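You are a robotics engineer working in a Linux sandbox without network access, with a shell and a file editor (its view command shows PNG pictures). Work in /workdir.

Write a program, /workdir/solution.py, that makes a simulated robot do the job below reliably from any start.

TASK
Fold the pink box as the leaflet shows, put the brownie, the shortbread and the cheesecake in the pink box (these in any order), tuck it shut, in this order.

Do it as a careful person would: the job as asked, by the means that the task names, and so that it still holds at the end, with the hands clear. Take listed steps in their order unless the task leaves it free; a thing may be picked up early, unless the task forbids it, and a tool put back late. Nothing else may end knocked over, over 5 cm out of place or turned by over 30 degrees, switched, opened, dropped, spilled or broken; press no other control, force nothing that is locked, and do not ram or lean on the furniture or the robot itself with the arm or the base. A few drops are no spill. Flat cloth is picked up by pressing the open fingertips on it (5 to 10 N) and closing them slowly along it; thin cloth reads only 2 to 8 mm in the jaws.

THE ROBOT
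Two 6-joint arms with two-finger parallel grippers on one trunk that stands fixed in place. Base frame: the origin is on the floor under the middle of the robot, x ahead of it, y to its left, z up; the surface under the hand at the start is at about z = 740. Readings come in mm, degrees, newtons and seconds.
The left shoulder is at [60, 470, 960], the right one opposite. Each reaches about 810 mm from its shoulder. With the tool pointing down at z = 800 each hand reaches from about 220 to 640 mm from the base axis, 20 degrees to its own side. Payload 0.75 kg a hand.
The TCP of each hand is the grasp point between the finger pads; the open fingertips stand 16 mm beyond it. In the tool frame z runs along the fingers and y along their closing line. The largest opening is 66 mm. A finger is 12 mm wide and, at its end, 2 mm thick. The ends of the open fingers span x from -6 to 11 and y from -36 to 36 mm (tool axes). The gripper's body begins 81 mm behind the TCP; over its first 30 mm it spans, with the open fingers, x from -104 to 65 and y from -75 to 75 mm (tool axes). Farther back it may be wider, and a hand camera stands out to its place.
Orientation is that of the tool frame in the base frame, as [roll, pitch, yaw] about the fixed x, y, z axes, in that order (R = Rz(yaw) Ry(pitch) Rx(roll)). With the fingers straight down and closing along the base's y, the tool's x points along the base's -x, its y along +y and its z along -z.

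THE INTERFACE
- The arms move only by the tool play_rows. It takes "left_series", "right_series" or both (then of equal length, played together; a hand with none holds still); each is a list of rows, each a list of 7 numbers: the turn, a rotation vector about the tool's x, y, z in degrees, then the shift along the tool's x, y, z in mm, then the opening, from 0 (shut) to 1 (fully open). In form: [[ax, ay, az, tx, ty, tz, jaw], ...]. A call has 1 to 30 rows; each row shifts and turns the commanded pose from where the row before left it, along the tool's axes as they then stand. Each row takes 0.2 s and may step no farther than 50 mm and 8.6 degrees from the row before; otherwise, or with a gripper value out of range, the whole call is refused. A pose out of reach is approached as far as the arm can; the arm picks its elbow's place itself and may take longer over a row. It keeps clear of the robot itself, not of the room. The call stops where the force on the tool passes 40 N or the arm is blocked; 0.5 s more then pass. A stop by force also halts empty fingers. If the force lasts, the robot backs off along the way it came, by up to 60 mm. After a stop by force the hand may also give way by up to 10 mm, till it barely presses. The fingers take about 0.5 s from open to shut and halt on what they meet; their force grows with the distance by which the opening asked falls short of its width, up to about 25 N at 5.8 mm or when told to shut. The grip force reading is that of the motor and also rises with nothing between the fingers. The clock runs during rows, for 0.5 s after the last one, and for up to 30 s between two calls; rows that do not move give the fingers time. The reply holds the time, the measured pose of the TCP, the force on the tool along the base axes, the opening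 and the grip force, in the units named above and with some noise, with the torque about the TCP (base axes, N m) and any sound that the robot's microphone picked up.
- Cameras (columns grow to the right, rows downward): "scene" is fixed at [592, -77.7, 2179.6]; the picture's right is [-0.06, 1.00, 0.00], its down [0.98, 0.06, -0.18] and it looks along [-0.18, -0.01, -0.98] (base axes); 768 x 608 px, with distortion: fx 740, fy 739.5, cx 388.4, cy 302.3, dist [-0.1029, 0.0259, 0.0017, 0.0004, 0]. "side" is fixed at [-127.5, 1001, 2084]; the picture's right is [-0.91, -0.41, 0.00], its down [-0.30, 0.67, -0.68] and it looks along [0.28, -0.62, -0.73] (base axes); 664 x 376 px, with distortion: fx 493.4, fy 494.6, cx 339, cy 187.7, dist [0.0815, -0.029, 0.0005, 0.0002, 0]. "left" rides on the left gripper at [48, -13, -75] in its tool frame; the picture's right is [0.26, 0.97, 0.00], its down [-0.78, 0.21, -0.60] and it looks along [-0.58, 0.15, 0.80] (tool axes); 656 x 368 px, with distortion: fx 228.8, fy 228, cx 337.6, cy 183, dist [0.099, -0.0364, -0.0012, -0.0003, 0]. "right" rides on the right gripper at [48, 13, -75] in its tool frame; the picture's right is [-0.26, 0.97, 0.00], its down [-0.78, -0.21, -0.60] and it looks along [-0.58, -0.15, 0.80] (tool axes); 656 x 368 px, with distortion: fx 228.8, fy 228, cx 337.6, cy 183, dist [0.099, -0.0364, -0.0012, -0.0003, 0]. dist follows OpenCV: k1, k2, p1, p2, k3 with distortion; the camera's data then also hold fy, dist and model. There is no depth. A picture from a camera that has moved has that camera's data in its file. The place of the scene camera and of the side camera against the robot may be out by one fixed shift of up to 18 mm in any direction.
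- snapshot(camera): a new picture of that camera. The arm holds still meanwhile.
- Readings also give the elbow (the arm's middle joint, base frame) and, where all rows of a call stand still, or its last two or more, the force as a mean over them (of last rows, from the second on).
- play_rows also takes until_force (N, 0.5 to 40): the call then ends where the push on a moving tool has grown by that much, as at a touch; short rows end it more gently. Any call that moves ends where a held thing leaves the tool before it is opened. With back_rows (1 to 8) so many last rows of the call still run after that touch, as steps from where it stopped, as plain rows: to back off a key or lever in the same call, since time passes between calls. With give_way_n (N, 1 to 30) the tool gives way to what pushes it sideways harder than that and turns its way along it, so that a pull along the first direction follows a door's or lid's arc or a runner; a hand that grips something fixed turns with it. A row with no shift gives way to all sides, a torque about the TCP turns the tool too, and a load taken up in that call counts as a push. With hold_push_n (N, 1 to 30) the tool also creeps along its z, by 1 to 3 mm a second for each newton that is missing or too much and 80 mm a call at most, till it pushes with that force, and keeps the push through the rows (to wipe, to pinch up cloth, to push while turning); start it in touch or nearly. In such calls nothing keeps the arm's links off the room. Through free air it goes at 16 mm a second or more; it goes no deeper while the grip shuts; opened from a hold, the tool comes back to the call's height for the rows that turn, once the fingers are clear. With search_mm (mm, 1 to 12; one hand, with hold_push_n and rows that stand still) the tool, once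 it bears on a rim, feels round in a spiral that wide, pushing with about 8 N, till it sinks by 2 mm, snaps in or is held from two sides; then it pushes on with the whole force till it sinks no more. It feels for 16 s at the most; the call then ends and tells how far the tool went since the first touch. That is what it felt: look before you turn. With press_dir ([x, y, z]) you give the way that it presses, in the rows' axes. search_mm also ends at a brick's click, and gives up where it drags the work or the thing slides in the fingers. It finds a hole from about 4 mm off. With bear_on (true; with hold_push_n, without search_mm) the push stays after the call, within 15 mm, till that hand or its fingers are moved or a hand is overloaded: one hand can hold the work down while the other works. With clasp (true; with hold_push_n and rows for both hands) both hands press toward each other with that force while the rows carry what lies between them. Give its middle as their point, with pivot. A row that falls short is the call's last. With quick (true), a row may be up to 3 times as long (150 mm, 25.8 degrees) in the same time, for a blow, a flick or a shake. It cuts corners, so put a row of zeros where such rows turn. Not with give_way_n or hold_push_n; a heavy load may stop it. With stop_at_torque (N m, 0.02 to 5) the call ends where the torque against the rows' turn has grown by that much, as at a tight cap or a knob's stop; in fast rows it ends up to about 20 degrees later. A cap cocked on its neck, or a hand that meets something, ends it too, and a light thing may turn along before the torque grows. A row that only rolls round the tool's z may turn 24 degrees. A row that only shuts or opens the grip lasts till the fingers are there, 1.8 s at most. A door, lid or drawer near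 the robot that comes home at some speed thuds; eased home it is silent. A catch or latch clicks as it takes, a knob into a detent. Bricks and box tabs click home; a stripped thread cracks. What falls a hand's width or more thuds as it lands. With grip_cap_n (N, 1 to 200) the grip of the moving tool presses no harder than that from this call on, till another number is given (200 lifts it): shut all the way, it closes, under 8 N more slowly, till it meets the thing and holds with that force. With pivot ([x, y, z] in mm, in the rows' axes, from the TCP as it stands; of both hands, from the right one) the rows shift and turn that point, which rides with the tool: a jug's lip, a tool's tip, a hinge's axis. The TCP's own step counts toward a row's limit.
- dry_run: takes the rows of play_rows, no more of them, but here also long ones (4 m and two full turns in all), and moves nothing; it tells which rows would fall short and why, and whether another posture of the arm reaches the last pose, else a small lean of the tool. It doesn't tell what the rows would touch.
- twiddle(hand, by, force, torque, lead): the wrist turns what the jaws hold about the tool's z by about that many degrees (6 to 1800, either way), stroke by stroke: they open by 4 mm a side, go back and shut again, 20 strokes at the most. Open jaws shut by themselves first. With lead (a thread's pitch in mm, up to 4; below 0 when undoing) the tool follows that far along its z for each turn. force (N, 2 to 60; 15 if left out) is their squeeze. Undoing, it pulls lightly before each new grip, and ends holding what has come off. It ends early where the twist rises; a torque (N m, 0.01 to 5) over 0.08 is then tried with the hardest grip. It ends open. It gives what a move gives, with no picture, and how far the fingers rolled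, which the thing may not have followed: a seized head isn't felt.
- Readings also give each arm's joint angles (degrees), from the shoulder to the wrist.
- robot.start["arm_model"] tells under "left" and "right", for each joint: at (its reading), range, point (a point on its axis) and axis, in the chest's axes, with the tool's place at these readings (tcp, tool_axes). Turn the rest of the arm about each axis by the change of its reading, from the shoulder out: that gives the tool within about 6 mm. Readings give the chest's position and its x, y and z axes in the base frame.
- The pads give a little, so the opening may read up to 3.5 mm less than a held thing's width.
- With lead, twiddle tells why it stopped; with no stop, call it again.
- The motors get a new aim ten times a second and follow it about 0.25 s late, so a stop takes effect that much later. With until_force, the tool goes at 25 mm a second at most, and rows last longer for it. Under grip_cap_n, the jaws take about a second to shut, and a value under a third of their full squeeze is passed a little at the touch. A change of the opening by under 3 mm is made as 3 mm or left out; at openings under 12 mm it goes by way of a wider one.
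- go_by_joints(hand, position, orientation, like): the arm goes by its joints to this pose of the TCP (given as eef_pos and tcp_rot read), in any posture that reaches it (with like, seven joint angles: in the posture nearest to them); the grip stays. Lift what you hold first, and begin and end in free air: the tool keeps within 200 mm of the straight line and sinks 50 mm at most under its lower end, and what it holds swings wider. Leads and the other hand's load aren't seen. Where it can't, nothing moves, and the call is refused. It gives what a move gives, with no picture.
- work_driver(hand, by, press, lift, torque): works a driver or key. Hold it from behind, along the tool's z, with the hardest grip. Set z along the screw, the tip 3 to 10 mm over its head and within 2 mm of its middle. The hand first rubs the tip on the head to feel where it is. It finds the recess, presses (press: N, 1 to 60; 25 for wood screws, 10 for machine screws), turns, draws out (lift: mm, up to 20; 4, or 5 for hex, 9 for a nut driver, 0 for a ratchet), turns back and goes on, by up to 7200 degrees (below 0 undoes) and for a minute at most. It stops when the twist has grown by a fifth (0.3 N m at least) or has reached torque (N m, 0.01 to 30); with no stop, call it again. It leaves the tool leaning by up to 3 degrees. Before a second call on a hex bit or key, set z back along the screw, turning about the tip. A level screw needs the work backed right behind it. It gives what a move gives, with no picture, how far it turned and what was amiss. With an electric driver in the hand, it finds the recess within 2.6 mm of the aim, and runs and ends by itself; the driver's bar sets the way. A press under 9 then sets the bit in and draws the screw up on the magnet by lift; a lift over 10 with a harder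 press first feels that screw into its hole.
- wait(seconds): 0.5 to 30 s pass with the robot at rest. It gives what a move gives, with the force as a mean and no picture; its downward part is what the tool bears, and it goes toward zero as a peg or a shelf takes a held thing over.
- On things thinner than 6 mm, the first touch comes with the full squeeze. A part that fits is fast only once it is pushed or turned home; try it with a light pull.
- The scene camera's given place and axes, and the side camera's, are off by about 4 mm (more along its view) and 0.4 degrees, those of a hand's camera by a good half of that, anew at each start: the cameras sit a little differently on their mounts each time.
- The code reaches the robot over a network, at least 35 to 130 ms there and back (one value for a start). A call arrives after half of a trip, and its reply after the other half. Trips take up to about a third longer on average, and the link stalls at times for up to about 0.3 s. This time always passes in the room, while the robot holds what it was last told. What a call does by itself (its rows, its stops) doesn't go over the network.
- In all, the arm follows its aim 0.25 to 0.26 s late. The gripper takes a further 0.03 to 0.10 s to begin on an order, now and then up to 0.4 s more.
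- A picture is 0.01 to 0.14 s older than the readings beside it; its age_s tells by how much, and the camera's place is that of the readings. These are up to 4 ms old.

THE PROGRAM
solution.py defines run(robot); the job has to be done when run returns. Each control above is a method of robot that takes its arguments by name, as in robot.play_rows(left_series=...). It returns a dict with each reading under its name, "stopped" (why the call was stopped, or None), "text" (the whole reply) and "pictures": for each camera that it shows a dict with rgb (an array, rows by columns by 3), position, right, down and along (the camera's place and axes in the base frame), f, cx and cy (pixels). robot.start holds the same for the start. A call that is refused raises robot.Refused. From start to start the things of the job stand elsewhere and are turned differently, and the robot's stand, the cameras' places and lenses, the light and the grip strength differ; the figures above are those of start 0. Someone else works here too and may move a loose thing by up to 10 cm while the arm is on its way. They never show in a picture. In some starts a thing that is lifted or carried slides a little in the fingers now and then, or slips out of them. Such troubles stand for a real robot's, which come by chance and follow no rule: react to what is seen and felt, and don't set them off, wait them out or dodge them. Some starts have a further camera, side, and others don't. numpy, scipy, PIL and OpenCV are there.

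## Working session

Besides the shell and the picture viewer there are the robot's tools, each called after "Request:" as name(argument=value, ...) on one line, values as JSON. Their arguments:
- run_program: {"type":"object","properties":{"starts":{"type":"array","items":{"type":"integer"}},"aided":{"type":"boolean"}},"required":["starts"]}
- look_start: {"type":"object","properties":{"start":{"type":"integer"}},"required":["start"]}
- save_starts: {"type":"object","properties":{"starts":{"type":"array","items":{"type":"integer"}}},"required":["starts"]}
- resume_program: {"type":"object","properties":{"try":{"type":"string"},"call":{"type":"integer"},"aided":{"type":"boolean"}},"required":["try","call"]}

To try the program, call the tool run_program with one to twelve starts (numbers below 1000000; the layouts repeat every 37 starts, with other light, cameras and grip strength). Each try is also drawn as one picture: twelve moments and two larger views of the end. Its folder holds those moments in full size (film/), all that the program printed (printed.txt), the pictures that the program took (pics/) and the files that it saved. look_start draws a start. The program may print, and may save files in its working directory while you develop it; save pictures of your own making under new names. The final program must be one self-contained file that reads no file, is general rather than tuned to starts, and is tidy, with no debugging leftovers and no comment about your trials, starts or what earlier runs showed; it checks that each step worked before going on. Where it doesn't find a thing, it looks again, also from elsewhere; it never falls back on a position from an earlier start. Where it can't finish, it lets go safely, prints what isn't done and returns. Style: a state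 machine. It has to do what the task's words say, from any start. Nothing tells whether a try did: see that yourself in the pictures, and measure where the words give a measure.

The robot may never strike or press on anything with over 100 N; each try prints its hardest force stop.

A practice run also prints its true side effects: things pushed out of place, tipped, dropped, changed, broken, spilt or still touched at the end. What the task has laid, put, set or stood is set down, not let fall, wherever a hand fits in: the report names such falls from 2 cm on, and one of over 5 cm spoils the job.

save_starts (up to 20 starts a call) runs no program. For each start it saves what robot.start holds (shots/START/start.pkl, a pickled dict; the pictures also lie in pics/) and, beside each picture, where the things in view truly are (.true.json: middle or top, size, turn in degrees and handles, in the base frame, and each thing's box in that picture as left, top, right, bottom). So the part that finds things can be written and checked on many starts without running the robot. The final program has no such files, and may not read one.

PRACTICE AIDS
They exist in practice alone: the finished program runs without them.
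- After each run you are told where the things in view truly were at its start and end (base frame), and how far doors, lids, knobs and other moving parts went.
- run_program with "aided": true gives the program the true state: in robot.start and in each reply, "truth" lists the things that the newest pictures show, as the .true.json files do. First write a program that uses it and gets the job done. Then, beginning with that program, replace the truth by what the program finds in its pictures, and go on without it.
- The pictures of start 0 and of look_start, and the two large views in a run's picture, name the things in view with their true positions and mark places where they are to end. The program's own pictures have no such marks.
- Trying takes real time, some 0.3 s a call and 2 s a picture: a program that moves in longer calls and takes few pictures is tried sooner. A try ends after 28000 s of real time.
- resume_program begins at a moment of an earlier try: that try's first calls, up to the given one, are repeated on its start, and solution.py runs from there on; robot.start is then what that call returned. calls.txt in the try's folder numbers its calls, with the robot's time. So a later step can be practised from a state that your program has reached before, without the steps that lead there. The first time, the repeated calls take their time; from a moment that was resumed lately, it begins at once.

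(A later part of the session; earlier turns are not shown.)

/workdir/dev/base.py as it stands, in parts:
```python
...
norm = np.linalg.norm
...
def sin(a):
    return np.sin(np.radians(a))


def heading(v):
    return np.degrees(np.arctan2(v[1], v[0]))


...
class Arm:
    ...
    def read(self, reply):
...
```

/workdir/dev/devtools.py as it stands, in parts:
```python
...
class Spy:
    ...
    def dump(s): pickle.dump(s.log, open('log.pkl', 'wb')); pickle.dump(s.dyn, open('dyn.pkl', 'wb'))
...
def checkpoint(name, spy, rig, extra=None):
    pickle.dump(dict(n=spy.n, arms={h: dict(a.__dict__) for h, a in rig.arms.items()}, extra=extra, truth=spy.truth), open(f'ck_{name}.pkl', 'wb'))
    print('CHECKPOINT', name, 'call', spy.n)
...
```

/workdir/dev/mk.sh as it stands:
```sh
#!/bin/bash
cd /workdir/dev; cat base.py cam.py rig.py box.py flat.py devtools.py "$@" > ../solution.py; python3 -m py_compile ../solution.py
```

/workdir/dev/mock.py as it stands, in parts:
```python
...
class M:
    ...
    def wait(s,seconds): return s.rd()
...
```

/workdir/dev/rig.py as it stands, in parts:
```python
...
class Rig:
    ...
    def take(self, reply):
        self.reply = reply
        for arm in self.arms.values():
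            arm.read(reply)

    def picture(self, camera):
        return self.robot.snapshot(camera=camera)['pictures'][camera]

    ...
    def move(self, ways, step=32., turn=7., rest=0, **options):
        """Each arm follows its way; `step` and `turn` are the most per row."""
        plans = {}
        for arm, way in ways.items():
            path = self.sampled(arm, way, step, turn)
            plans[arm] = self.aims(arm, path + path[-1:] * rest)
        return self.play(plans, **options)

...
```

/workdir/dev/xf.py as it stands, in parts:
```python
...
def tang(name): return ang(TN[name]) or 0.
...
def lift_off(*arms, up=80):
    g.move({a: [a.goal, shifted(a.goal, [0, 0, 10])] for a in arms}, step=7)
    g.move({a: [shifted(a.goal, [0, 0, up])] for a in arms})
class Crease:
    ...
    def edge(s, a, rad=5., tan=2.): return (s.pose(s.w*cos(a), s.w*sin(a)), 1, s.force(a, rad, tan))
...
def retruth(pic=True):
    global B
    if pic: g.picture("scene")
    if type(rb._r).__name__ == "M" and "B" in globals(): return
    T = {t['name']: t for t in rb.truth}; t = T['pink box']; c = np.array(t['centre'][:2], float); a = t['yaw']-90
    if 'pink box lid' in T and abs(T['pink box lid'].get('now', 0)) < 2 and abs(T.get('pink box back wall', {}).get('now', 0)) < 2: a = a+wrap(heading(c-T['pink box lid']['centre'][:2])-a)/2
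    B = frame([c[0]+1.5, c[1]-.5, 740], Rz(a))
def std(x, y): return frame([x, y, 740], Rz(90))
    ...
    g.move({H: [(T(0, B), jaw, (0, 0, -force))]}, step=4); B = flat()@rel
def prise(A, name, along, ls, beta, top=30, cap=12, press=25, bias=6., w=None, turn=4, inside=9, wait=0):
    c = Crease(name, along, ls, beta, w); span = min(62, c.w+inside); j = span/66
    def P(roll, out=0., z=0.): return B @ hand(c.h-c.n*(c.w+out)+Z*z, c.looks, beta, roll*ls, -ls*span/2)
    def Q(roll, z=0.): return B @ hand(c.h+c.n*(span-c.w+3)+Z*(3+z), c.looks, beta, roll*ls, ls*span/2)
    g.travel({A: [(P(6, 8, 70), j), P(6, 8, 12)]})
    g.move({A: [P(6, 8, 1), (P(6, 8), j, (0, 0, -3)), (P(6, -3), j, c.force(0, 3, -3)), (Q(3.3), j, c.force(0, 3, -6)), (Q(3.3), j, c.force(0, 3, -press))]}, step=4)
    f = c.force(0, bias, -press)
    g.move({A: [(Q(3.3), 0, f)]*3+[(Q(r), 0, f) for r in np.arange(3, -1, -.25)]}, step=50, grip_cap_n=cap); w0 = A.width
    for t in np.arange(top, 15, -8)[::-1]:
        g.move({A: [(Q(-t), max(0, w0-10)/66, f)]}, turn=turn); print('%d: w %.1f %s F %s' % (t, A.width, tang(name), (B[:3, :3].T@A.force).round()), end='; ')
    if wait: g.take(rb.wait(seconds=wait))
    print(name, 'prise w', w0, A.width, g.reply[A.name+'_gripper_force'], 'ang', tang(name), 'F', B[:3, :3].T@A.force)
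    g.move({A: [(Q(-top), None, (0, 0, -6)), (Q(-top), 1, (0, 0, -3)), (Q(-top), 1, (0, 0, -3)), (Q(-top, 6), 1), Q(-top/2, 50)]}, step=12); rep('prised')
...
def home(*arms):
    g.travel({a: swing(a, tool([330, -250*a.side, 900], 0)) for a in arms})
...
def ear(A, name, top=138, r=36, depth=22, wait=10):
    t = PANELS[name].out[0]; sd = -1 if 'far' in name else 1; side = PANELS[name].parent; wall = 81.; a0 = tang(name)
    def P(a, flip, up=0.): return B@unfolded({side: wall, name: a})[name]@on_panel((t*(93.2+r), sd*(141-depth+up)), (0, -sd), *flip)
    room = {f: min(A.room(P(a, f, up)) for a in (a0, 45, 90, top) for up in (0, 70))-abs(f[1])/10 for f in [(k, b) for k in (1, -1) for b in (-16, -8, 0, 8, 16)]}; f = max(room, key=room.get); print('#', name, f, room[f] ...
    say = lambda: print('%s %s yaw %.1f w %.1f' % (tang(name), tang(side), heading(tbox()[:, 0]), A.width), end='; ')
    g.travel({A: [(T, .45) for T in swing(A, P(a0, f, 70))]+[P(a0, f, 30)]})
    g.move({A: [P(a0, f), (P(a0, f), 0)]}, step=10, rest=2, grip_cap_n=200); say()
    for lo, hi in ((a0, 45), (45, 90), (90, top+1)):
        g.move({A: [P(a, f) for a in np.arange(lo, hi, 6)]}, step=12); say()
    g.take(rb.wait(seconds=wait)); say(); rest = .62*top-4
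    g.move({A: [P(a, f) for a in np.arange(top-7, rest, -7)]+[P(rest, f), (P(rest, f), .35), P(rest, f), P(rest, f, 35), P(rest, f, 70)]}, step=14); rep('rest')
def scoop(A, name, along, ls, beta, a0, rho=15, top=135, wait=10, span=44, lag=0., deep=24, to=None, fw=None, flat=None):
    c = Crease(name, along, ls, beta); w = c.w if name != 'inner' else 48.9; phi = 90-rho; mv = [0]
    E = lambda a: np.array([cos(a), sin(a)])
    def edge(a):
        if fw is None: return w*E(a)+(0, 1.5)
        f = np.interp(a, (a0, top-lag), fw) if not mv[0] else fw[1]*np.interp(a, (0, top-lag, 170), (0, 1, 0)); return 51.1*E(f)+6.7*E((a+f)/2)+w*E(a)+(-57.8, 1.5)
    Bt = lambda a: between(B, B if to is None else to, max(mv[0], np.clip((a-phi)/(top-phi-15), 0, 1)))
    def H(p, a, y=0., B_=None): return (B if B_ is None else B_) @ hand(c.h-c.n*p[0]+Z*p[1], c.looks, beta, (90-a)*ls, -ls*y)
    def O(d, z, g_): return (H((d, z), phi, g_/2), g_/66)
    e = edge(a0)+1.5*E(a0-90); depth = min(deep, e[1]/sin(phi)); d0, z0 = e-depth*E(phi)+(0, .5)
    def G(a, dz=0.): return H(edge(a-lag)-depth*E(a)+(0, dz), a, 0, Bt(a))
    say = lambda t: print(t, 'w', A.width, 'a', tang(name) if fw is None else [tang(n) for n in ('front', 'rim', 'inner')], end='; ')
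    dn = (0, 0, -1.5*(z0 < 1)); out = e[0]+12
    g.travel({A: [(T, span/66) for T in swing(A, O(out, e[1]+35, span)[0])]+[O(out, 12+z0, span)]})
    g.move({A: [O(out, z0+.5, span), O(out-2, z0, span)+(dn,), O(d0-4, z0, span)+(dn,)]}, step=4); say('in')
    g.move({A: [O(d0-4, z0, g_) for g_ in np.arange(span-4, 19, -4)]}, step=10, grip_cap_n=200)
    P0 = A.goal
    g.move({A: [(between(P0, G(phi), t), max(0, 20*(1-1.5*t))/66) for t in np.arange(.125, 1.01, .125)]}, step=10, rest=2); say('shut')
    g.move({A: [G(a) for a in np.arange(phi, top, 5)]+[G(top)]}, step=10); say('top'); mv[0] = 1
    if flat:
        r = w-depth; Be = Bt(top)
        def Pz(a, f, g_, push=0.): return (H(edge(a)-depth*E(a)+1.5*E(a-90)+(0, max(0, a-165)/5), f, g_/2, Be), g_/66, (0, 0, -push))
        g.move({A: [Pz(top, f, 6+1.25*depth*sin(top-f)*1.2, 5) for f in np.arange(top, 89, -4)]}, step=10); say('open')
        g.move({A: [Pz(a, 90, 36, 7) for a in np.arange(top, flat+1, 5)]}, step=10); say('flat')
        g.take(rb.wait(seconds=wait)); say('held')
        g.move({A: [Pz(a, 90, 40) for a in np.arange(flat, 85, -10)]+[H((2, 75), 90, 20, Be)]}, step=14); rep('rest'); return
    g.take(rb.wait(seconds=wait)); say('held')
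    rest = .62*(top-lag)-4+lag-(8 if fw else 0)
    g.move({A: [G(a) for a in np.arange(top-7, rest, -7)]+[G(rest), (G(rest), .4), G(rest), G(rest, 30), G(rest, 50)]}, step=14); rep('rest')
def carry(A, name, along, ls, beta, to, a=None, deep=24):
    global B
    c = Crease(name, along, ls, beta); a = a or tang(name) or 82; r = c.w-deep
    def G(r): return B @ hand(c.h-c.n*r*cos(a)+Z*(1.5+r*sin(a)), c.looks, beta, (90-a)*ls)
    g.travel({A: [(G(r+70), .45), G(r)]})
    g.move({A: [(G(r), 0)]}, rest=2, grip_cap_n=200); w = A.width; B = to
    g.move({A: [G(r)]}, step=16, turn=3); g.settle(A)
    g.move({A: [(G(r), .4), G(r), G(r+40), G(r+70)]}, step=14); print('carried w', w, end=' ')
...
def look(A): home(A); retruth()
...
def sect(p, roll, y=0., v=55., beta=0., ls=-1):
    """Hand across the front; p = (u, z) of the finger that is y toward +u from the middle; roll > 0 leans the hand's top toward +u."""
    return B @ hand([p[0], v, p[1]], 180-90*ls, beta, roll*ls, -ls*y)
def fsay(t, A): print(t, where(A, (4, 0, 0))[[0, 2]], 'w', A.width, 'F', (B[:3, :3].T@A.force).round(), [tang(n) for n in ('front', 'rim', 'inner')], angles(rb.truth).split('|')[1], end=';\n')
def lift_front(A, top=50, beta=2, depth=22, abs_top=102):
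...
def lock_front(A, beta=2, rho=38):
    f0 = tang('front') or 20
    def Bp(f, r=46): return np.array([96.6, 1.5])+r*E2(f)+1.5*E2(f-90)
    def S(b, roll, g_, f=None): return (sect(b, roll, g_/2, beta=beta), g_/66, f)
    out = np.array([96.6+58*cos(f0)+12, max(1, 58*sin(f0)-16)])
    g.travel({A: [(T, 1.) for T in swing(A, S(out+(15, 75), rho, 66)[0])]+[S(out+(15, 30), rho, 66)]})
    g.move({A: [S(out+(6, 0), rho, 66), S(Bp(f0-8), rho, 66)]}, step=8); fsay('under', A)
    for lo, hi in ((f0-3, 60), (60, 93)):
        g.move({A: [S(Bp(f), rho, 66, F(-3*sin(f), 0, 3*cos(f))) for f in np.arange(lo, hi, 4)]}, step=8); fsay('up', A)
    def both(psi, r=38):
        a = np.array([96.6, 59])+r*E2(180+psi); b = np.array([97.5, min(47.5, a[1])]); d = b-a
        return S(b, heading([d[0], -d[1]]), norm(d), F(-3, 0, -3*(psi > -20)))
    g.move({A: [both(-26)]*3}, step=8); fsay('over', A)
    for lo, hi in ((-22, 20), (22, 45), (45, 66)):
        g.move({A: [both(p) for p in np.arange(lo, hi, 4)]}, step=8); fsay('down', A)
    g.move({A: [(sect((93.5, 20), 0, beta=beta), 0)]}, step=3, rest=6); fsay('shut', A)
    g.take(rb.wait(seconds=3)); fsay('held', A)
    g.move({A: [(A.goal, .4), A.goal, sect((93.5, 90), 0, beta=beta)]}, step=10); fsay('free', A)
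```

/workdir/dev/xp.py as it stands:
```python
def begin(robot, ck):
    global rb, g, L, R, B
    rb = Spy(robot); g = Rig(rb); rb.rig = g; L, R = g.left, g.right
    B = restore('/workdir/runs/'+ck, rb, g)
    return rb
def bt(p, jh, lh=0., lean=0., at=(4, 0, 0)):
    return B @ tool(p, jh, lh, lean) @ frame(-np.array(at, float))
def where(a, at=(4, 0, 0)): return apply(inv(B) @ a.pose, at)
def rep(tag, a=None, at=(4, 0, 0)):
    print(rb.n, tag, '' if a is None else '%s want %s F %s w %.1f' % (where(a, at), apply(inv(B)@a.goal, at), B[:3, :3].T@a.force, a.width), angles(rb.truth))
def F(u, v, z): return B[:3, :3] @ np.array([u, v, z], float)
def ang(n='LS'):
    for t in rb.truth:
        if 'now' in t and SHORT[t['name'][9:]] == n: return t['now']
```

Request:
resume_program(try="040_start23", call=217, aided=true)

```text
start 23: the program ran to its end; ended at 584 s after 26 calls; force stops 0; side effects: none; picture: runs/042_start23/film.png
truly, at the start (base frame, mm): pink box middle [396.0, -62.0, 741.0], turned 178.0 degrees; brownie middle [436.0, 206.0, 751.0], turned -148.0 degrees; pink box inside top [396.0, -64.0, 743.0], turned 178.0 degrees; shortbread middle [308.0, 267.0, 749.0], turned -5.0 degrees; cheesecake middle [529.0, 270.0, 751.0], turned 179.0 degrees; pink box right side middle [279.0, -57.0, 741.0], turned to 0.0 degrees (shut 90.0, open 0.0); pink box front wall middle [401.0, 60.0, 741.0], turned to -0.0 degrees (shut 90.0, open 0.0); pink box back wall middle [391.0, -184.0, 741.0], turned to -0.0 degrees (shut 90.0, open 0.0); pink box right front ear middle [284.0, 65.0, 741.0], turned to -0.0 degrees (shut 90.0, open 0.0); pink box right back ear middle [274.0, -179.0, 741.0], turned to 0.0 degrees (shut 90.0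, open 0.0); pink box wall top middle [402.0, 89.0, 741.0], turned to -0.0 degrees (shut 90.0, open 0.0); pink box left side middle [513.0, -67.0, 741.0], turned to 0.0 degrees (shut 90.0, open 0.0); pink box inner wall middle [404.0, 117.0, 741.0], turned to 0.0 degrees (shut 90.0, open 0.0); pink box left front ear middle [518.0, 55.0, 741.0], turned to -0.0 degrees (shut 90.0, open 0.0); pink box left back ear middle [508.0, -189.0, 741.0], turned to 0.0 degrees (shut 90.0, open 0.0); pink box lid middle [386.0, -301.0, 741.0], turned to 0.0 degrees (shut 90.0, open 0.0)
truly, at the end (base frame, mm): pink box middle [383.0, -92.0, 741.0], turned -179.0 degrees; brownie middle [436.0, 206.0, 751.0], turned -148.0 degrees; pink box inside top [383.0, -94.0, 743.0], turned -179.0 degrees; shortbread middle [308.0, 267.0, 749.0], turned -5.0 degrees; cheesecake middle [529.0, 270.0, 751.0], turned 179.0 degrees; pink box right back ear middle [317.0, -193.0, 770.0], turned to 78.1 degrees (shut 90.0, open 0.0); pink box back wall middle [385.0, -215.0, 742.0], turned to 0.0 degrees (shut 90.0, open 0.0); pink box right lid wing middle [280.0, -337.0, 742.0], turned to 0.6 degrees (shut 90.0, open 0.0); pink box left back ear middle [452.0, -192.0, 770.0], turned to 74.2 degrees (shut 90.0, open 0.0); pink box lid middle [387.0, -332.0, 742.0], turned to -0.0 degrees (shut 90.0, open 0.0); pink box right side middle [288.0, -94.0, 767.0], turned to 82.5 degrees (shut 90.0, open 0.0); pink box inner wall middle [381.0, 26.0, 807.0], turned to 73.8 degrees (shut 90.0, open 0.0); pink box left lid wing middle [494.0, -334.0, 742.0], turned to 0.8 degrees (shut 90.0, open 0.0); pink box wall top middle [381.0, 39.0, 784.0], turned to 1.5 degrees (shut 90.0, open 0.0); pink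 box left side middle [478.0, -91.0, 767.0], turned to 82.3 degrees (shut 90.0, open 0.0); pink box lid flap middle [388.0, -444.0, 742.0], turned to 0.0 degrees (shut 90.0, open 0.0)
truly, parts that move: pink box right side turns from 90 (shut) to 0 (open) degrees: 0 at the start, 0 to 83.1 on the way, 82.5 at the end; pink box front wall turns from 90 (shut) to 0 (open) degrees: -0 at the start, -0.2 to 91.4 on the way, 50.3 at the end; pink box back wall turns from 90 (shut) to 0 (open) degrees: -0 at the start, -0.7 to 4.6 on the way, 0 at the end; pink box right front ear turns from 90 (shut) to 0 (open) degrees: -0 at the start, -0 to 96.8 on the way, 81.1 at the end; pink box right back ear turns from 90 (shut) to 0 (open) degrees: 0 at the start, 0 to 78.3 on the way, 78.1 at the end; pink box wall top turns from 90 (shut) to 0 (open) degrees: -0 at the start, -0 to 14.7 on the way, 1.5 at the end; pink box left side turns from 90 (shut) to 0 (open) degrees: 0 at the start, 0 to 83 on the way, 82.3 at the end; pink box inner wall turns from 90 (shut) to 0 (open) degrees: 0 at the start, 0 to 123.8 on the way, 73.8 at the end
221 held  WT=1 IW=73 LS=80 RS=80 lb=74 lf=80 rb=78 rf=78 | [383, -89, 741] y180 t0
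grip [162.3  29.5] w 1.9 F [7. 4. 2.] [0.2, 1.5, 74.6]  [383, -90, 741] y180 t0;
lifted [128.8  72.9] w 1.9 F [13.  6. -1.] [48.6, 1.1, 54.1]  [383, -90, 741] y180 t0;
rest [139.8  90.3] w 25.9 F [ 1. -1. -3.] [23.0, 0.9, 73.5]  [383, -90, 741] y180 t0;
CHECKPOINT l call 227
under [118.7  30.9] w 65.9 F [4. 5. 1.] [23.0, 0.9, 73.5]  [383, -90, 741] y180 t0;
up [99.6 55.8] w 65.9 F [ 4.  1. -6.] [52.4, 0.9, 73.5]  [383, -90, 741] y180 t0;
up [72.3 66.3] w 65.9 F [9. 5. 4.] [90.5, 0.9, 73.4]  [383, -90, 741] y180 t0;
over [79.8 57.7] w 45.3 F [-4. -4. -3.] [88.3, 0.9, 73.4]  [383, -92, 741] y-179 t0;
down [74.5 56.1] w 38.7 F [11.  4. 14.] [91.4, 4.9, 91.4]  [383, -92, 741] y-179 t0;
down [77.1 53.2] w 33.4 F [ 4.  3. 24.] [91.0, 3.4, 99.2]  [383, -92, 741] y-179 t0;
down [83.  52.9] w 21.8 F [ 7.  3. 27.] [90.7, 2.9, 107.7]  [383, -92, 741] y-179 t0;
shut [86.3 53.1] w 15.0 F [ 6.  5. 30.] [90.5, 3.2, 116.0]  [383, -92, 741] y-179 t0;
held [86.8 53. ] w 13.6 F [ 7.  6. 29.] [90.5, 3.2, 118.9]  [383, -93, 741] y-179 t0;
free [96.7 79.7] w 26.6 F [ 1.  2. -3.] [64.0, 2.0, 82.2]  [383, -93, 741] y-179 t0;
243 end  WT=2 IW=74 LS=82 RS=82 lb=74 rb=78 LW=1 RW=1 | [383, -92, 741] y-179 t0
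CHECKPOINT a call 243
```

```bash
cd /workdir; python3 - <<'EOF'
s=open('dev/xf.py').read()
a=s.index("    def both(psi"); 
s=s[:a]+'''    def both(a, b, f=None):
        d = np.array(b, float)-a; return S(b, heading([d[0], -d[1]]), norm(d), f)
    g.move({A: [both((64, 78), (99, 48))]*3}, step=8); fsay('over', A)
    g.move({A: [both((65, 60), (103, 46), F(0, 0, -3))]}, step=5, turn=3); fsay('level', A)
    g.move({A: [both((67, 45), (105, 45), F(0, 0, -5))]}, step=5, turn=3); fsay('down', A)
    g.move({A: [both((69, 34), (105, 34), F(0, 0, -6))]}, step=3); fsay('down', A)
    g.move({A: [both((72, 25), (105, 25), F(0, 0, -6))]}, step=3); fsay('down', A)
    g.move({A: [both((82, 20), (102, 20), F(0, 0, -4))]}, step=2, rest=2); fsay('in', A)
    g.move({A: [(sect((93.5, 20), 0, beta=beta), 0)]}, step=3, rest=6); fsay('shut', A)
    g.take(rb.wait(seconds=3)); fsay('held', A); g.picture('left'); g.picture('right')
    g.move({A: [(A.goal, .4), A.goal, sect((93.5, 90), 0, beta=beta)]}, step=10); fsay('free', A)
'''
s=s.replace("[tang(n) for n in ('front', 'rim', 'inner')], angles","[tang(n) for n in ('front', 'rim', 'inner', 'near side', 'near front ear', 'far front ear')], angles")
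s=s.replace("((f0-3, 60), (60, 93))","((f0-3, 89),)")
open('dev/xf.py','w').write(s)
EOF
cat > dev/f8.py <<'EOF'
def run(robot):
    global B
    begin(robot, '042_start23/ck_l.pkl')
    retruth()
    lock_front(L)
    home(L); lift_off(R); look(R); rep('end')
    checkpoint('a', rb, g, B); rb.dump()
EOF
dev/mk.sh xp.py xf.py f8.py && python3 dev/mock.py
```

```text
mock ok
```

Request:
resume_program(try="042_start23", call=227, aided=true)

```text
start 23: the program ran to its end; ended at 584 s after 20 calls; force stops 0; side effects: none; picture: runs/043_start23/film.png
truly, at the start (base frame, mm): pink box middle [396.0, -62.0, 741.0], turned 178.0 degrees; brownie middle [436.0, 206.0, 751.0], turned -148.0 degrees; pink box inside top [396.0, -64.0, 743.0], turned 178.0 degrees; shortbread middle [308.0, 267.0, 749.0], turned -5.0 degrees; cheesecake middle [529.0, 270.0, 751.0], turned 179.0 degrees; pink box right side middle [279.0, -57.0, 741.0], turned to 0.0 degrees (shut 90.0, open 0.0); pink box front wall middle [401.0, 60.0, 741.0], turned to -0.0 degrees (shut 90.0, open 0.0); pink box back wall middle [391.0, -184.0, 741.0], turned to -0.0 degrees (shut 90.0, open 0.0); pink box right front ear middle [284.0, 65.0, 741.0], turned to -0.0 degrees (shut 90.0, open 0.0); pink box right back ear middle [274.0, -179.0, 741.0], turned to 0.0 degrees (shut 90.0, open 0.0); pink box wall top middle [402.0, 89.0, 741.0], turned to -0.0 degrees (shut 90.0, open 0.0); pink box left side middle [513.0, -67.0, 741.0], turned to 0.0 degrees (shut 90.0, open 0.0); pink box inner wall middle [404.0, 117.0, 741.0], turned to 0.0 degrees (shut 90.0, open 0.0); pink box left front ear middle [518.0, 55.0, 741.0], turned to -0.0 degrees (shut 90.0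, open 0.0); pink box left back ear middle [508.0, -189.0, 741.0], turned to 0.0 degrees (shut 90.0, open 0.0); pink box lid middle [386.0, -301.0, 741.0], turned to 0.0 degrees (shut 90.0, open 0.0)
truly, at the end (base frame, mm): pink box middle [383.0, -92.0, 741.0], turned -180.0 degrees; brownie middle [436.0, 206.0, 751.0], turned -148.0 degrees; pink box inside top [383.0, -93.0, 743.0], turned -180.0 degrees; shortbread middle [308.0, 267.0, 749.0], turned -5.0 degrees; cheesecake middle [529.0, 270.0, 751.0], turned 179.0 degrees; pink box right back ear middle [317.0, -191.0, 770.0], turned to 78.1 degrees (shut 90.0, open 0.0); pink box back wall middle [384.0, -214.0, 741.0], turned to -0.0 degrees (shut 90.0, open 0.0); pink box left back ear middle [451.0, -192.0, 770.0], turned to 74.2 degrees (shut 90.0, open 0.0); pink box lid middle [385.0, -331.0, 741.0], turned to 0.0 degrees (shut 90.0, open 0.0); pink box right lid wing middle [278.0, -335.0, 742.0], turned to 0.6 degrees (shut 90.0, open 0.0); pink box right side middle [288.0, -92.0, 767.0], turned to 82.5 degrees (shut 90.0, open 0.0); pink box left lid wing middle [492.0, -334.0, 742.0], turned to 0.8 degrees (shut 90.0, open 0.0); pink box wall top middle [382.0, 39.0, 784.0], turned to 1.5 degrees (shut 90.0, open 0.0); pink box inner wall middle [382.0, 25.0, 806.0], turned to 78.0 degrees (shut 90.0, open 0.0); pink box lid flap middle [385.0, -443.0, 742.0], turned to 0.0 degrees (shut 90.0, open 0.0); pink box left side middle [478.0, -91.0, 767.0], turned to 82.3 degrees (shut 90.0, open 0.0)
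truly, parts that move: pink box right side turns from 90 (shut) to 0 (open) degrees: 0 at the start, 0 to 87.3 on the way, 82.5 at the end; pink box front wall turns from 90 (shut) to 0 (open) degrees: -0 at the start, -0 to 92 on the way, 50.9 at the end; pink box back wall turns from 90 (shut) to 0 (open) degrees: -0 at the start, -0.1 to 0.1 on the way, -0 at the end; pink box right front ear turns from 90 (shut) to 0 (open) degrees: -0 at the start, -0 to 104 on the way, 81.3 at the end; pink box right back ear turns from 90 (shut) to 0 (open) degrees: 0 at the start, 0 to 78.1 on the way, 78.1 at the end; pink box wall top turns from 90 (shut) to 0 (open) degrees: -0 at the start, -1.8 to 10.4 on the way, 1.5 at the end; pink box left side turns from 90 (shut) to 0 (open) degrees: 0 at the start, 0 to 87.2 on the way, 82.3 at the end; pink box inner wall turns from 90 (shut) to 0 (open) degrees: 0 at the start, 0 to 133.8 on the way, 78 at the end
under [118.9  30.9] w 65.9 F [4. 4. 2.] [23.0, 0.9, 73.5, 79.8, 96.4, 79.5]  [383, -90, 741] y180 t0;
up [75.8 66.5] w 65.9 F [9. 4. 2.] [86.3, 0.9, 73.5, 78.2, 88.7, 88.7]  [383, -90, 741] y180 t0;
over [84.1 58. ] w 45.9 F [-3. -4. -1.] [85.0, 1.1, 74.8, 78.0, 88.3, 88.3]  [383, -91, 741] y-180 t0;
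level [85.2 54.6] w 41.0 F [6. 4. 6.] [81.6, 3.4, 93.3, 78.2, 89.9, 89.3]  [383, -91, 741] y-180 t0;
down [77.7 55.1] w 39.7 F [ 1. -0. 12.] [89.7, 2.7, 95.6, 80.7, 101.1, 100.4]  [383, -91, 741] y-180 t0;
down [76.7 52.9] w 37.8 F [-2. -3. 24.] [92.0, 2.5, 97.4, 82.1, 104.0, 103.4]  [383, -91, 741] y-180 t0;
down [76.9 51.4] w 37.4 F [-2. -1. 32.] [91.7, 2.8, 99.3, 82.9, 103.4, 102.7]  [383, -91, 741] y-180 t0;
in [79.8 50.9] w 31.7 F [ 2.  1. 31.] [91.4, -1.6, 107.2, 83.9, 101.3, 100.5]  [383, -91, 741] y-180 t0;
shut [83.2 50.8] w 25.4 F [ 4.  4. 22.] [91.0, -1.8, 112.3, 85.1, 99.3, 98.5]  [383, -91, 741] y-180 t0;
held [89.6 47.4] w 11.8 F [ 7.  4. 23.] [90.5, 10.4, 133.7, 87.2, 90.0, 90.0]  [383, -92, 741] y-180 t0;
free [96.6 81. ] w 26.6 F [ 0. -0. -4.] [60.5, 1.8, 85.6, 82.6, 83.8, 83.6]  [383, -92, 741] y-180 t0;
247 end  WT=2 IW=78 LS=82 RS=82 lb=74 rb=78 LW=1 RW=1 | [383, -92, 741] y-180 t0
CHECKPOINT a call 247
```

```bash
cd /workdir; ls runs/043_start23/pics runs/043_start23/film | head -40; ls runs/036_start23/film; python3 - <<'EOF'
import cv2,glob,numpy as np
a=[cv2.imread(f) for f in sorted(glob.glob('runs/043_start23/pics/*left.png'))[-1:]+sorted(glob.glob('runs/043_start23/pics/*right.png'))[-1:]]
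cv2.imwrite('/tmp/v.png',np.hstack(a))
EOF
```

```text
runs/043_start23/film:
00_524s.png
01_524s.png
02_546s.png
03_546s.png
04_546s.png
05_546s.png
06_577s.png
07_577s.png
08_584s.png
09_584s.png
10_584s.png
11_584s.png

runs/043_start23/pics:
281_scene.json
281_scene.png
282_scene.json
282_scene.png
294_left.json
294_left.png
295_right.json
295_right.png
302_scene.json
302_scene.png
00_83s.png
01_95s.png
02_109s.png
03_134s.png
04_142s.png
05_150s.png
06_160s.png
07_180s.png
08_202s.png
09_231s.png
10_257s.png
11_257s.png
```

View /tmp/v.png

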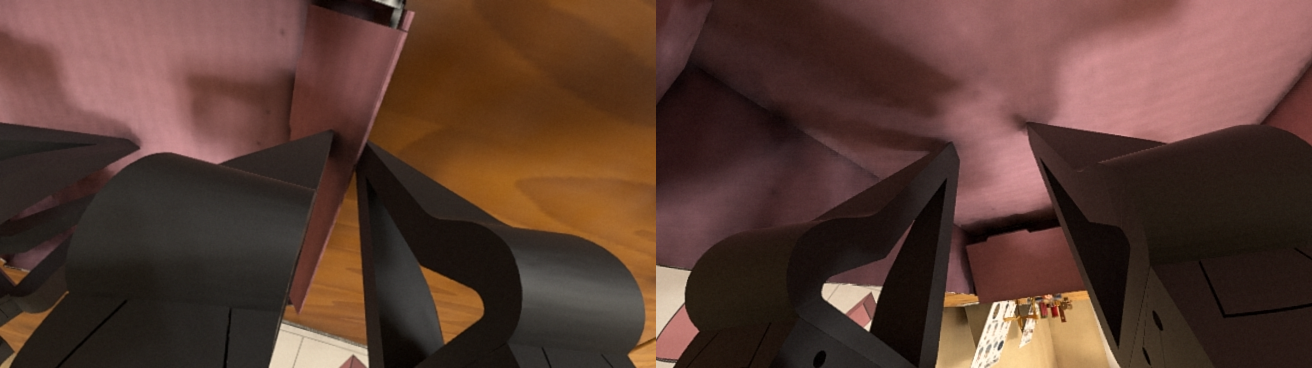

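View /workdir/runs/040_start23/film.png

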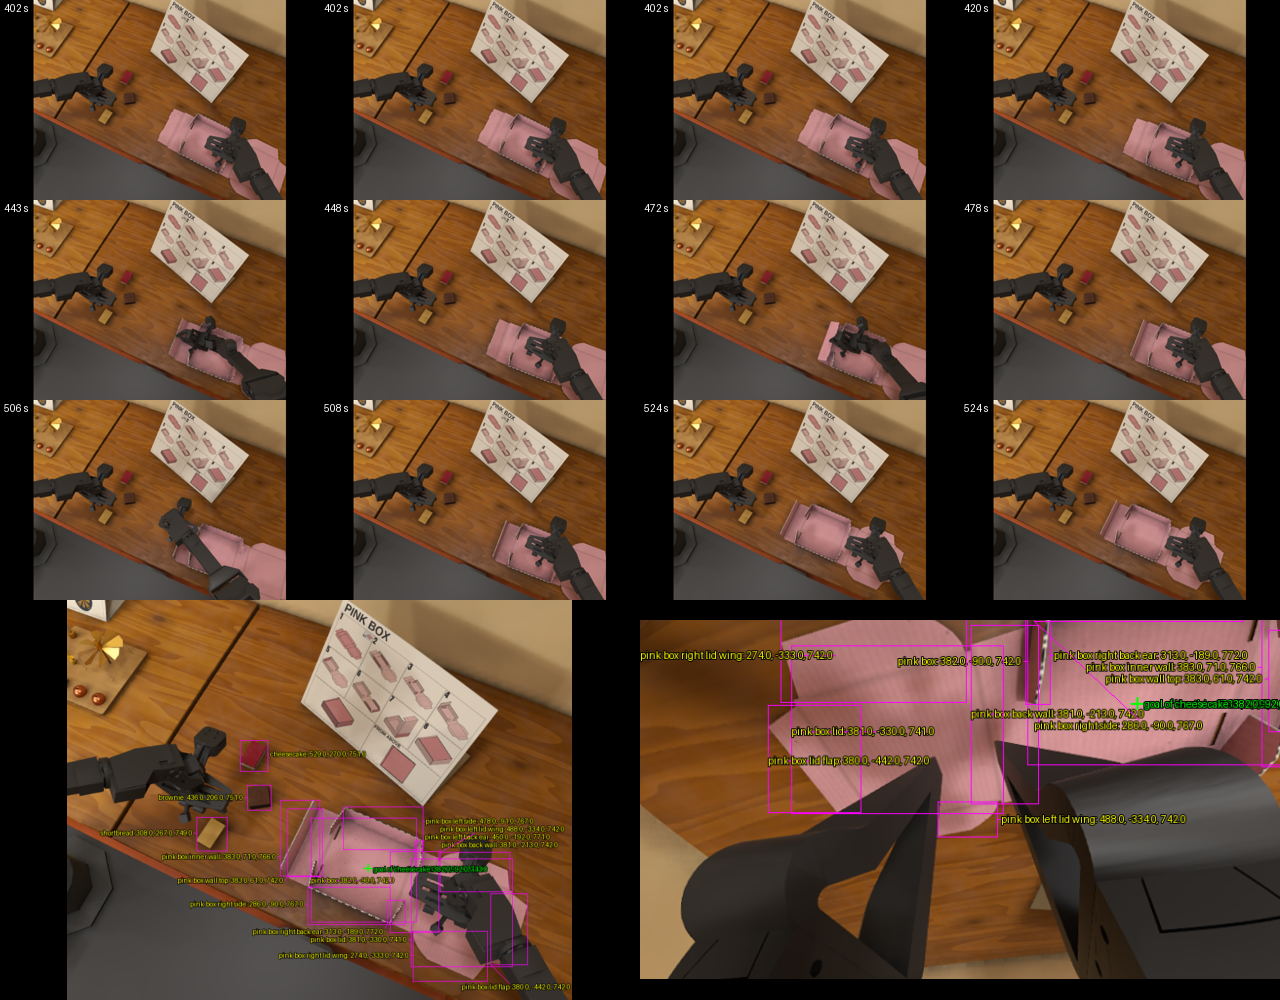

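```bash
cd /workdir; python3 - <<'EOF'
s=open('dev/xf.py').read()
a=s.index("    g.move({A: [both((64, 78)"); 
s=s[:a]+'''    g.move({A: [both((64, 78), (97.5, 48), F(-3, 0, 0))]*3}, step=8); fsay('over', A)
    g.move({A: [both((62, 58), (97.5, 44), F(-3, 0, -3))]}, step=5, turn=3); fsay('level', A)
    g.move({A: [both((64, 40), (98, 38), F(-2, 0, -6))]}, step=4, turn=3); fsay('down', A)
    g.move({A: [both((72, 28), (98.5, 28), F(-1, 0, -6))]}, step=2); fsay('down', A)
    g.take(rb.wait(seconds=4)); fsay('wait', A)
    g.move({A: [(sect((93.5, 24), 0, beta=beta), 0, F(0, 0, -4))]}, step=3, rest=6); fsay('shut', A)
    for k in range(3): g.take(rb.wait(seconds=4)); fsay('held', A)
    g.move({A: [(A.goal, .4), A.goal, sect((93.5, 90), 0, beta=beta)]}, step=10); fsay('free', A)
'''
s=s.replace("((f0-3, 89),)","((f0-3, 92),)")
open('dev/xf.py','w').write(s)
EOF
dev/mk.sh xp.py xf.py f8.py && python3 dev/mock.py
```

```text
mock ok
```

Request:
resume_program(try="042_start23", call=227, aided=true)

```text
start 23: the program ran to its end; ended at 596 s after 19 calls; force stops 0; side effects: none; picture: runs/044_start23/film.png
truly, at the start (base frame, mm): pink box middle [396.0, -62.0, 741.0], turned 178.0 degrees; brownie middle [436.0, 206.0, 751.0], turned -148.0 degrees; pink box inside top [396.0, -64.0, 743.0], turned 178.0 degrees; shortbread middle [308.0, 267.0, 749.0], turned -5.0 degrees; cheesecake middle [529.0, 270.0, 751.0], turned 179.0 degrees; pink box right side middle [279.0, -57.0, 741.0], turned to 0.0 degrees (shut 90.0, open 0.0); pink box front wall middle [401.0, 60.0, 741.0], turned to -0.0 degrees (shut 90.0, open 0.0); pink box back wall middle [391.0, -184.0, 741.0], turned to -0.0 degrees (shut 90.0, open 0.0);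 pink box right front ear middle [284.0, 65.0, 741.0], turned to -0.0 degrees (shut 90.0, open 0.0); pink box right back ear middle [274.0, -179.0, 741.0], turned to 0.0 degrees (shut 90.0, open 0.0); pink box wall top middle [402.0, 89.0, 741.0], turned to -0.0 degrees (shut 90.0, open 0.0); pink box left side middle [513.0, -67.0, 741.0], turned to 0.0 degrees (shut 90.0, open 0.0); pink box inner wall middle [404.0, 117.0, 741.0], turned to 0.0 degrees (shut 90.0, open 0.0); pink box left front ear middle [518.0, 55.0, 741.0], turned to -0.0 degrees (shut 90.0, open 0.0); pink box left back ear middle [508.0, -189.0, 741.0], turned to 0.0 degrees (shut 90.0, open 0.0); pink box lid middle [386.0, -301.0, 741.0], turned to 0.0 degrees (shut 90.0, open 0.0)
truly, at the end (base frame, mm): pink box middle [382.0, -91.0, 741.0], turned -180.0 degrees; brownie middle [436.0, 206.0, 751.0], turned -148.0 degrees; pink box inside top [382.0, -93.0, 743.0], turned -180.0 degrees; shortbread middle [308.0, 267.0, 749.0], turned -5.0 degrees; cheesecake middle [529.0, 270.0, 751.0], turned 179.0 degrees; pink box right back ear middle [316.0, -191.0, 770.0], turned to 78.1 degrees (shut 90.0, open 0.0); pink box back wall middle [383.0, -213.0, 742.0], turned to 0.0 degrees (shut 90.0, open 0.0); pink box left back ear middle [450.0, -192.0, 770.0], turned to 74.2 degrees (shut 90.0, open 0.0); pink box lid middle [383.0, -330.0, 742.0], turned to -0.0 degrees (shut 90.0, open 0.0); pink box right lid wing middle [276.0, -334.0, 742.0], turned to 0.6 degrees (shut 90.0, open 0.0); pink box right side middle [287.0, -92.0, 767.0], turned to 82.5 degrees (shut 90.0, open 0.0); pink box left lid wing middle [491.0, -333.0, 742.0], turned to 0.8 degrees (shut 90.0, open 0.0); pink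 box wall top middle [382.0, 38.0, 785.0], turned to 31.6 degrees (shut 90.0, open 0.0); pink box left side middle [477.0, -91.0, 767.0], turned to 82.3 degrees (shut 90.0, open 0.0); pink box lid flap middle [384.0, -443.0, 742.0], turned to 0.0 degrees (shut 90.0, open 0.0); pink box inner wall middle [382.0, 15.0, 798.0], turned to 74.6 degrees (shut 90.0, open 0.0)
truly, parts that move: pink box right side turns from 90 (shut) to 0 (open) degrees: 0 at the start, 0 to 87.8 on the way, 82.5 at the end; pink box front wall turns from 90 (shut) to 0 (open) degrees: -0 at the start, -0 to 90.7 on the way, 50.9 at the end; pink box back wall turns from 90 (shut) to 0 (open) degrees: -0 at the start, -0 to 0.2 on the way, 0 at the end; pink box right front ear turns from 90 (shut) to 0 (open) degrees: -0 at the start, -0 to 96.4 on the way, 81.3 at the end; pink box right back ear turns from 90 (shut) to 0 (open) degrees: 0 at the start, 0 to 78.1 on the way, 78.1 at the end; pink box wall top turns from 90 (shut) to 0 (open) degrees: -0 at the start, -0 to 58.5 on the way, 31.6 at the end; pink box left side turns from 90 (shut) to 0 (open) degrees: 0 at the start, 0 to 87.8 on the way, 82.3 at the end; pink box inner wall turns from 90 (shut) to 0 (open) degrees: 0 at the start, 0 to 124.6 on the way, 74.6 at the end
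under [118.8  30.3] w 65.9 F [4. 4. 2.] [23.0, 0.9, 73.5, 79.8, 96.4, 79.5]  [383, -90, 741] y180 t0;
up [76.5 65.8] w 65.9 F [9. 5. 2.] [85.3, 0.9, 73.5, 77.9, 88.4, 88.4]  [383, -90, 741] y180 t0;
over [81.2 59.4] w 45.1 F [-1. -3.  1.] [90.1, 0.9, 73.4, 77.7, 89.7, 89.7]  [382, -91, 741] y-180 t0;
level [80.2 52.2] w 39.0 F [7. 2. 6.] [90.7, 3.6, 88.5, 78.2, 91.9, 91.0]  [382, -91, 741] y-180 t0;
down [79.5 51.3] w 34.6 F [12.  6. 20.] [90.6, 5.9, 98.4, 79.9, 91.0, 90.6]  [383, -91, 741] y-180 t0;
down [80.2 47.9] w 32.3 F [14.  5. 26.] [90.6, 5.4, 106.9, 81.1, 90.6, 90.6]  [383, -91, 741] y-180 t0;
wait [82.  39.8] w 29.0 F [12.  6. 20.] [90.5, 12.8, 115.5, 83.4, 90.6, 90.6]  [383, -91, 741] y-180 t0;
shut [87.1 39.5] w 19.5 F [-2. -1. 14.] [89.8, 21.6, 121.1, 85.1, 89.6, 89.6]  [383, -91, 741] y-180 t0;
held [90.6 39. ] w 11.4 F [ 5.  3. 16.] [90.5, 39.9, 124.6, 87.0, 89.9, 89.9]  [383, -91, 741] y-180 t0;
held [92.5 36.5] w 8.0 F [ 3.  2. 15.] [90.6, 56.6, 122.0, 87.6, 90.0, 90.0]  [383, -91, 741] y-180 t0;
held [92.4 36.3] w 7.8 F [ 0.  0. 15.] [90.5, 58.5, 120.8, 87.8, 90.0, 90.0]  [383, -91, 741] y-180 t0;
free [95.9 80.4] w 26.9 F [ 0.  0. -4.] [51.0, 31.6, 74.7, 82.5, 81.3, 81.2]  [383, -91, 741] y-180 t0;
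246 end  WT=32 IW=75 LS=82 RS=82 lb=74 rb=78 LW=1 RW=1 | [382, -91, 741] y-180 t0
CHECKPOINT a call 246
```

```bash
cd /workdir; python3 - <<'EOF'
s=open('dev/xf.py').read()
a=s.index("    if flat:"); b=s.index("    g.take(rb.wait(seconds=wait)); say('held')\n    rest")
s=s[:a]+'''    if flat:
        Be = Bt(top); f1 = min(top, 133-.9*(flat-152)); g1 = max(12.5, 3+depth*sin(flat-f1))
        def Pz(a, f, g_, push=0.): return (H(edge(a)-depth*E(a)+1.5*E(a-90), f, g_/2, Be), g_/66, (0, 0, -push))
        g.move({A: [(Pz(top+4, top, 3)[0], 0, (0, 0, -6)), (Pz(top+8, top, 12.5)[0], 12.5/66, (0, 0, -6))]}, step=12, rest=2); say('open')
        g.move({A: [Pz(top+8+(flat-top-8)*t, top+(f1-top)*t, 12.5+(g1-12.5)*t, 6) for t in np.arange(0, 1.01, .125)]}, step=10); say('flat')
        g.take(rb.wait(seconds=wait)); say('held'); rest = .62*flat-4
        g.move({A: [(G(a), g1/66) for a in np.r_[np.arange(top, rest, -7), rest]]+[(G(rest), .4), G(rest), G(rest, 30), G(rest, 50)]}, step=14); rep('rest'); return
'''+s[b:]
s=s.replace("inside=9, wait=0):","inside=9, wait=0, soft=None):").replace("f)]}, turn=turn); print('%d: w","f)]}, turn=turn, grip_cap_n=soft or cap); print('%d: w")
s=s.replace("    for t in np.arange(top, 15, -8)[::-1]:\n","    if soft: g.move({A: [(Q(-10), max(0, w0-10)/66, f)]}, turn=turn)\n    for t in np.arange(top, 15, -8)[::-1]:\n")
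s=s.replace("(t, A.width, tang(name), (B","(t, A.width, (tang('rim'), tang(name)), (B")
open('dev/xf.py','w').write(s)
EOF
cat > dev/f9.py <<'EOF'
def run(robot):
    global B
    begin(robot, '036_start23/ck_a.pkl')
    retruth()
    carry(R, 'near side', -40, -1, 0, std(405, -140)); look(R)
    scoop(R, 'near side', -60, -1, 0, 82, rho=5, top=136, flat=152, to=std(380, -150)); look(R)
    scoop(R, 'far side', -40, 1, 0, 81, rho=5, top=136, flat=152, to=std(380, -225)); look(R)
    checkpoint('s', rb, g, B)
    for n in ('far back ear', 'near back ear', 'near front ear', 'far front ear'):
        ear(R, n, top=146); look(R)
    carry(R, 'near side', 0, -1, 0, std(360, -250)); look(R)
    checkpoint('c', rb, g, B)
    prise(R, 'inner', 0, -1, 0, w=48.9, top=44, wait=3, soft=6); look(R)
    checkpoint('a', rb, g, B); rb.dump()
EOF
sed -i 's/wall = 81.; a0/wall = 85.; a0/; s/^        g.move({A: \[P(a, f) for a in np.arange(lo, hi, 6)\]}, step=12); say()/        g.move({A: [P(a, f) for a in np.arange(lo, hi, 6)]}, step=12)/; s/((a0, 45), (45, 90), (90, top+1))/((a0, top+1),)/' dev/xf.py
dev/mk.sh xp.py xf.py f9.py && python3 dev/mock.py
```

```text
# far back ear (1, 0) 25.453893686341083
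# near back ear (1, 0) 11.009087688518646
# near front ear (-1, 0) 21.192295157271406
# far front ear (1, 0) -99.0Traceback (most recent call last):
  File "/workdir/dev/mock.py", line 30, in <module>
    with contextlib.redirect_stdout(f): runpy.run_path('/workdir/solution.py')['run'](M())
                                        ~~~~~~~~~~~~~~~~~~~~~~~~~~~~~~~~~~~~~~~~~~~~~^^^^^
  File "/workdir/solution.py", line 694, in run
    ear(R, n, top=146); look(R)
    ~~~^^^^^^^^^^^^^^^
  File "/workdir/solution.py", line 601, in ear
    g.travel({A: [(T, .45) for T in swing(A, P(a0, f, 70))]+[P(a0, f, 30)]})
                                    ~~~~~^^^^^^^^^^^^^^^^^
  File "/workdir/solution.py", line 588, in swing
    q0, q1 = a.ik(a.goal if A is None else A), a.ik(T); n = int(abs(q1-q0).max()/6)+1
                                                                    ~~^~~
TypeError: unsupported operand type(s) for -: 'NoneType' and 'float'
```

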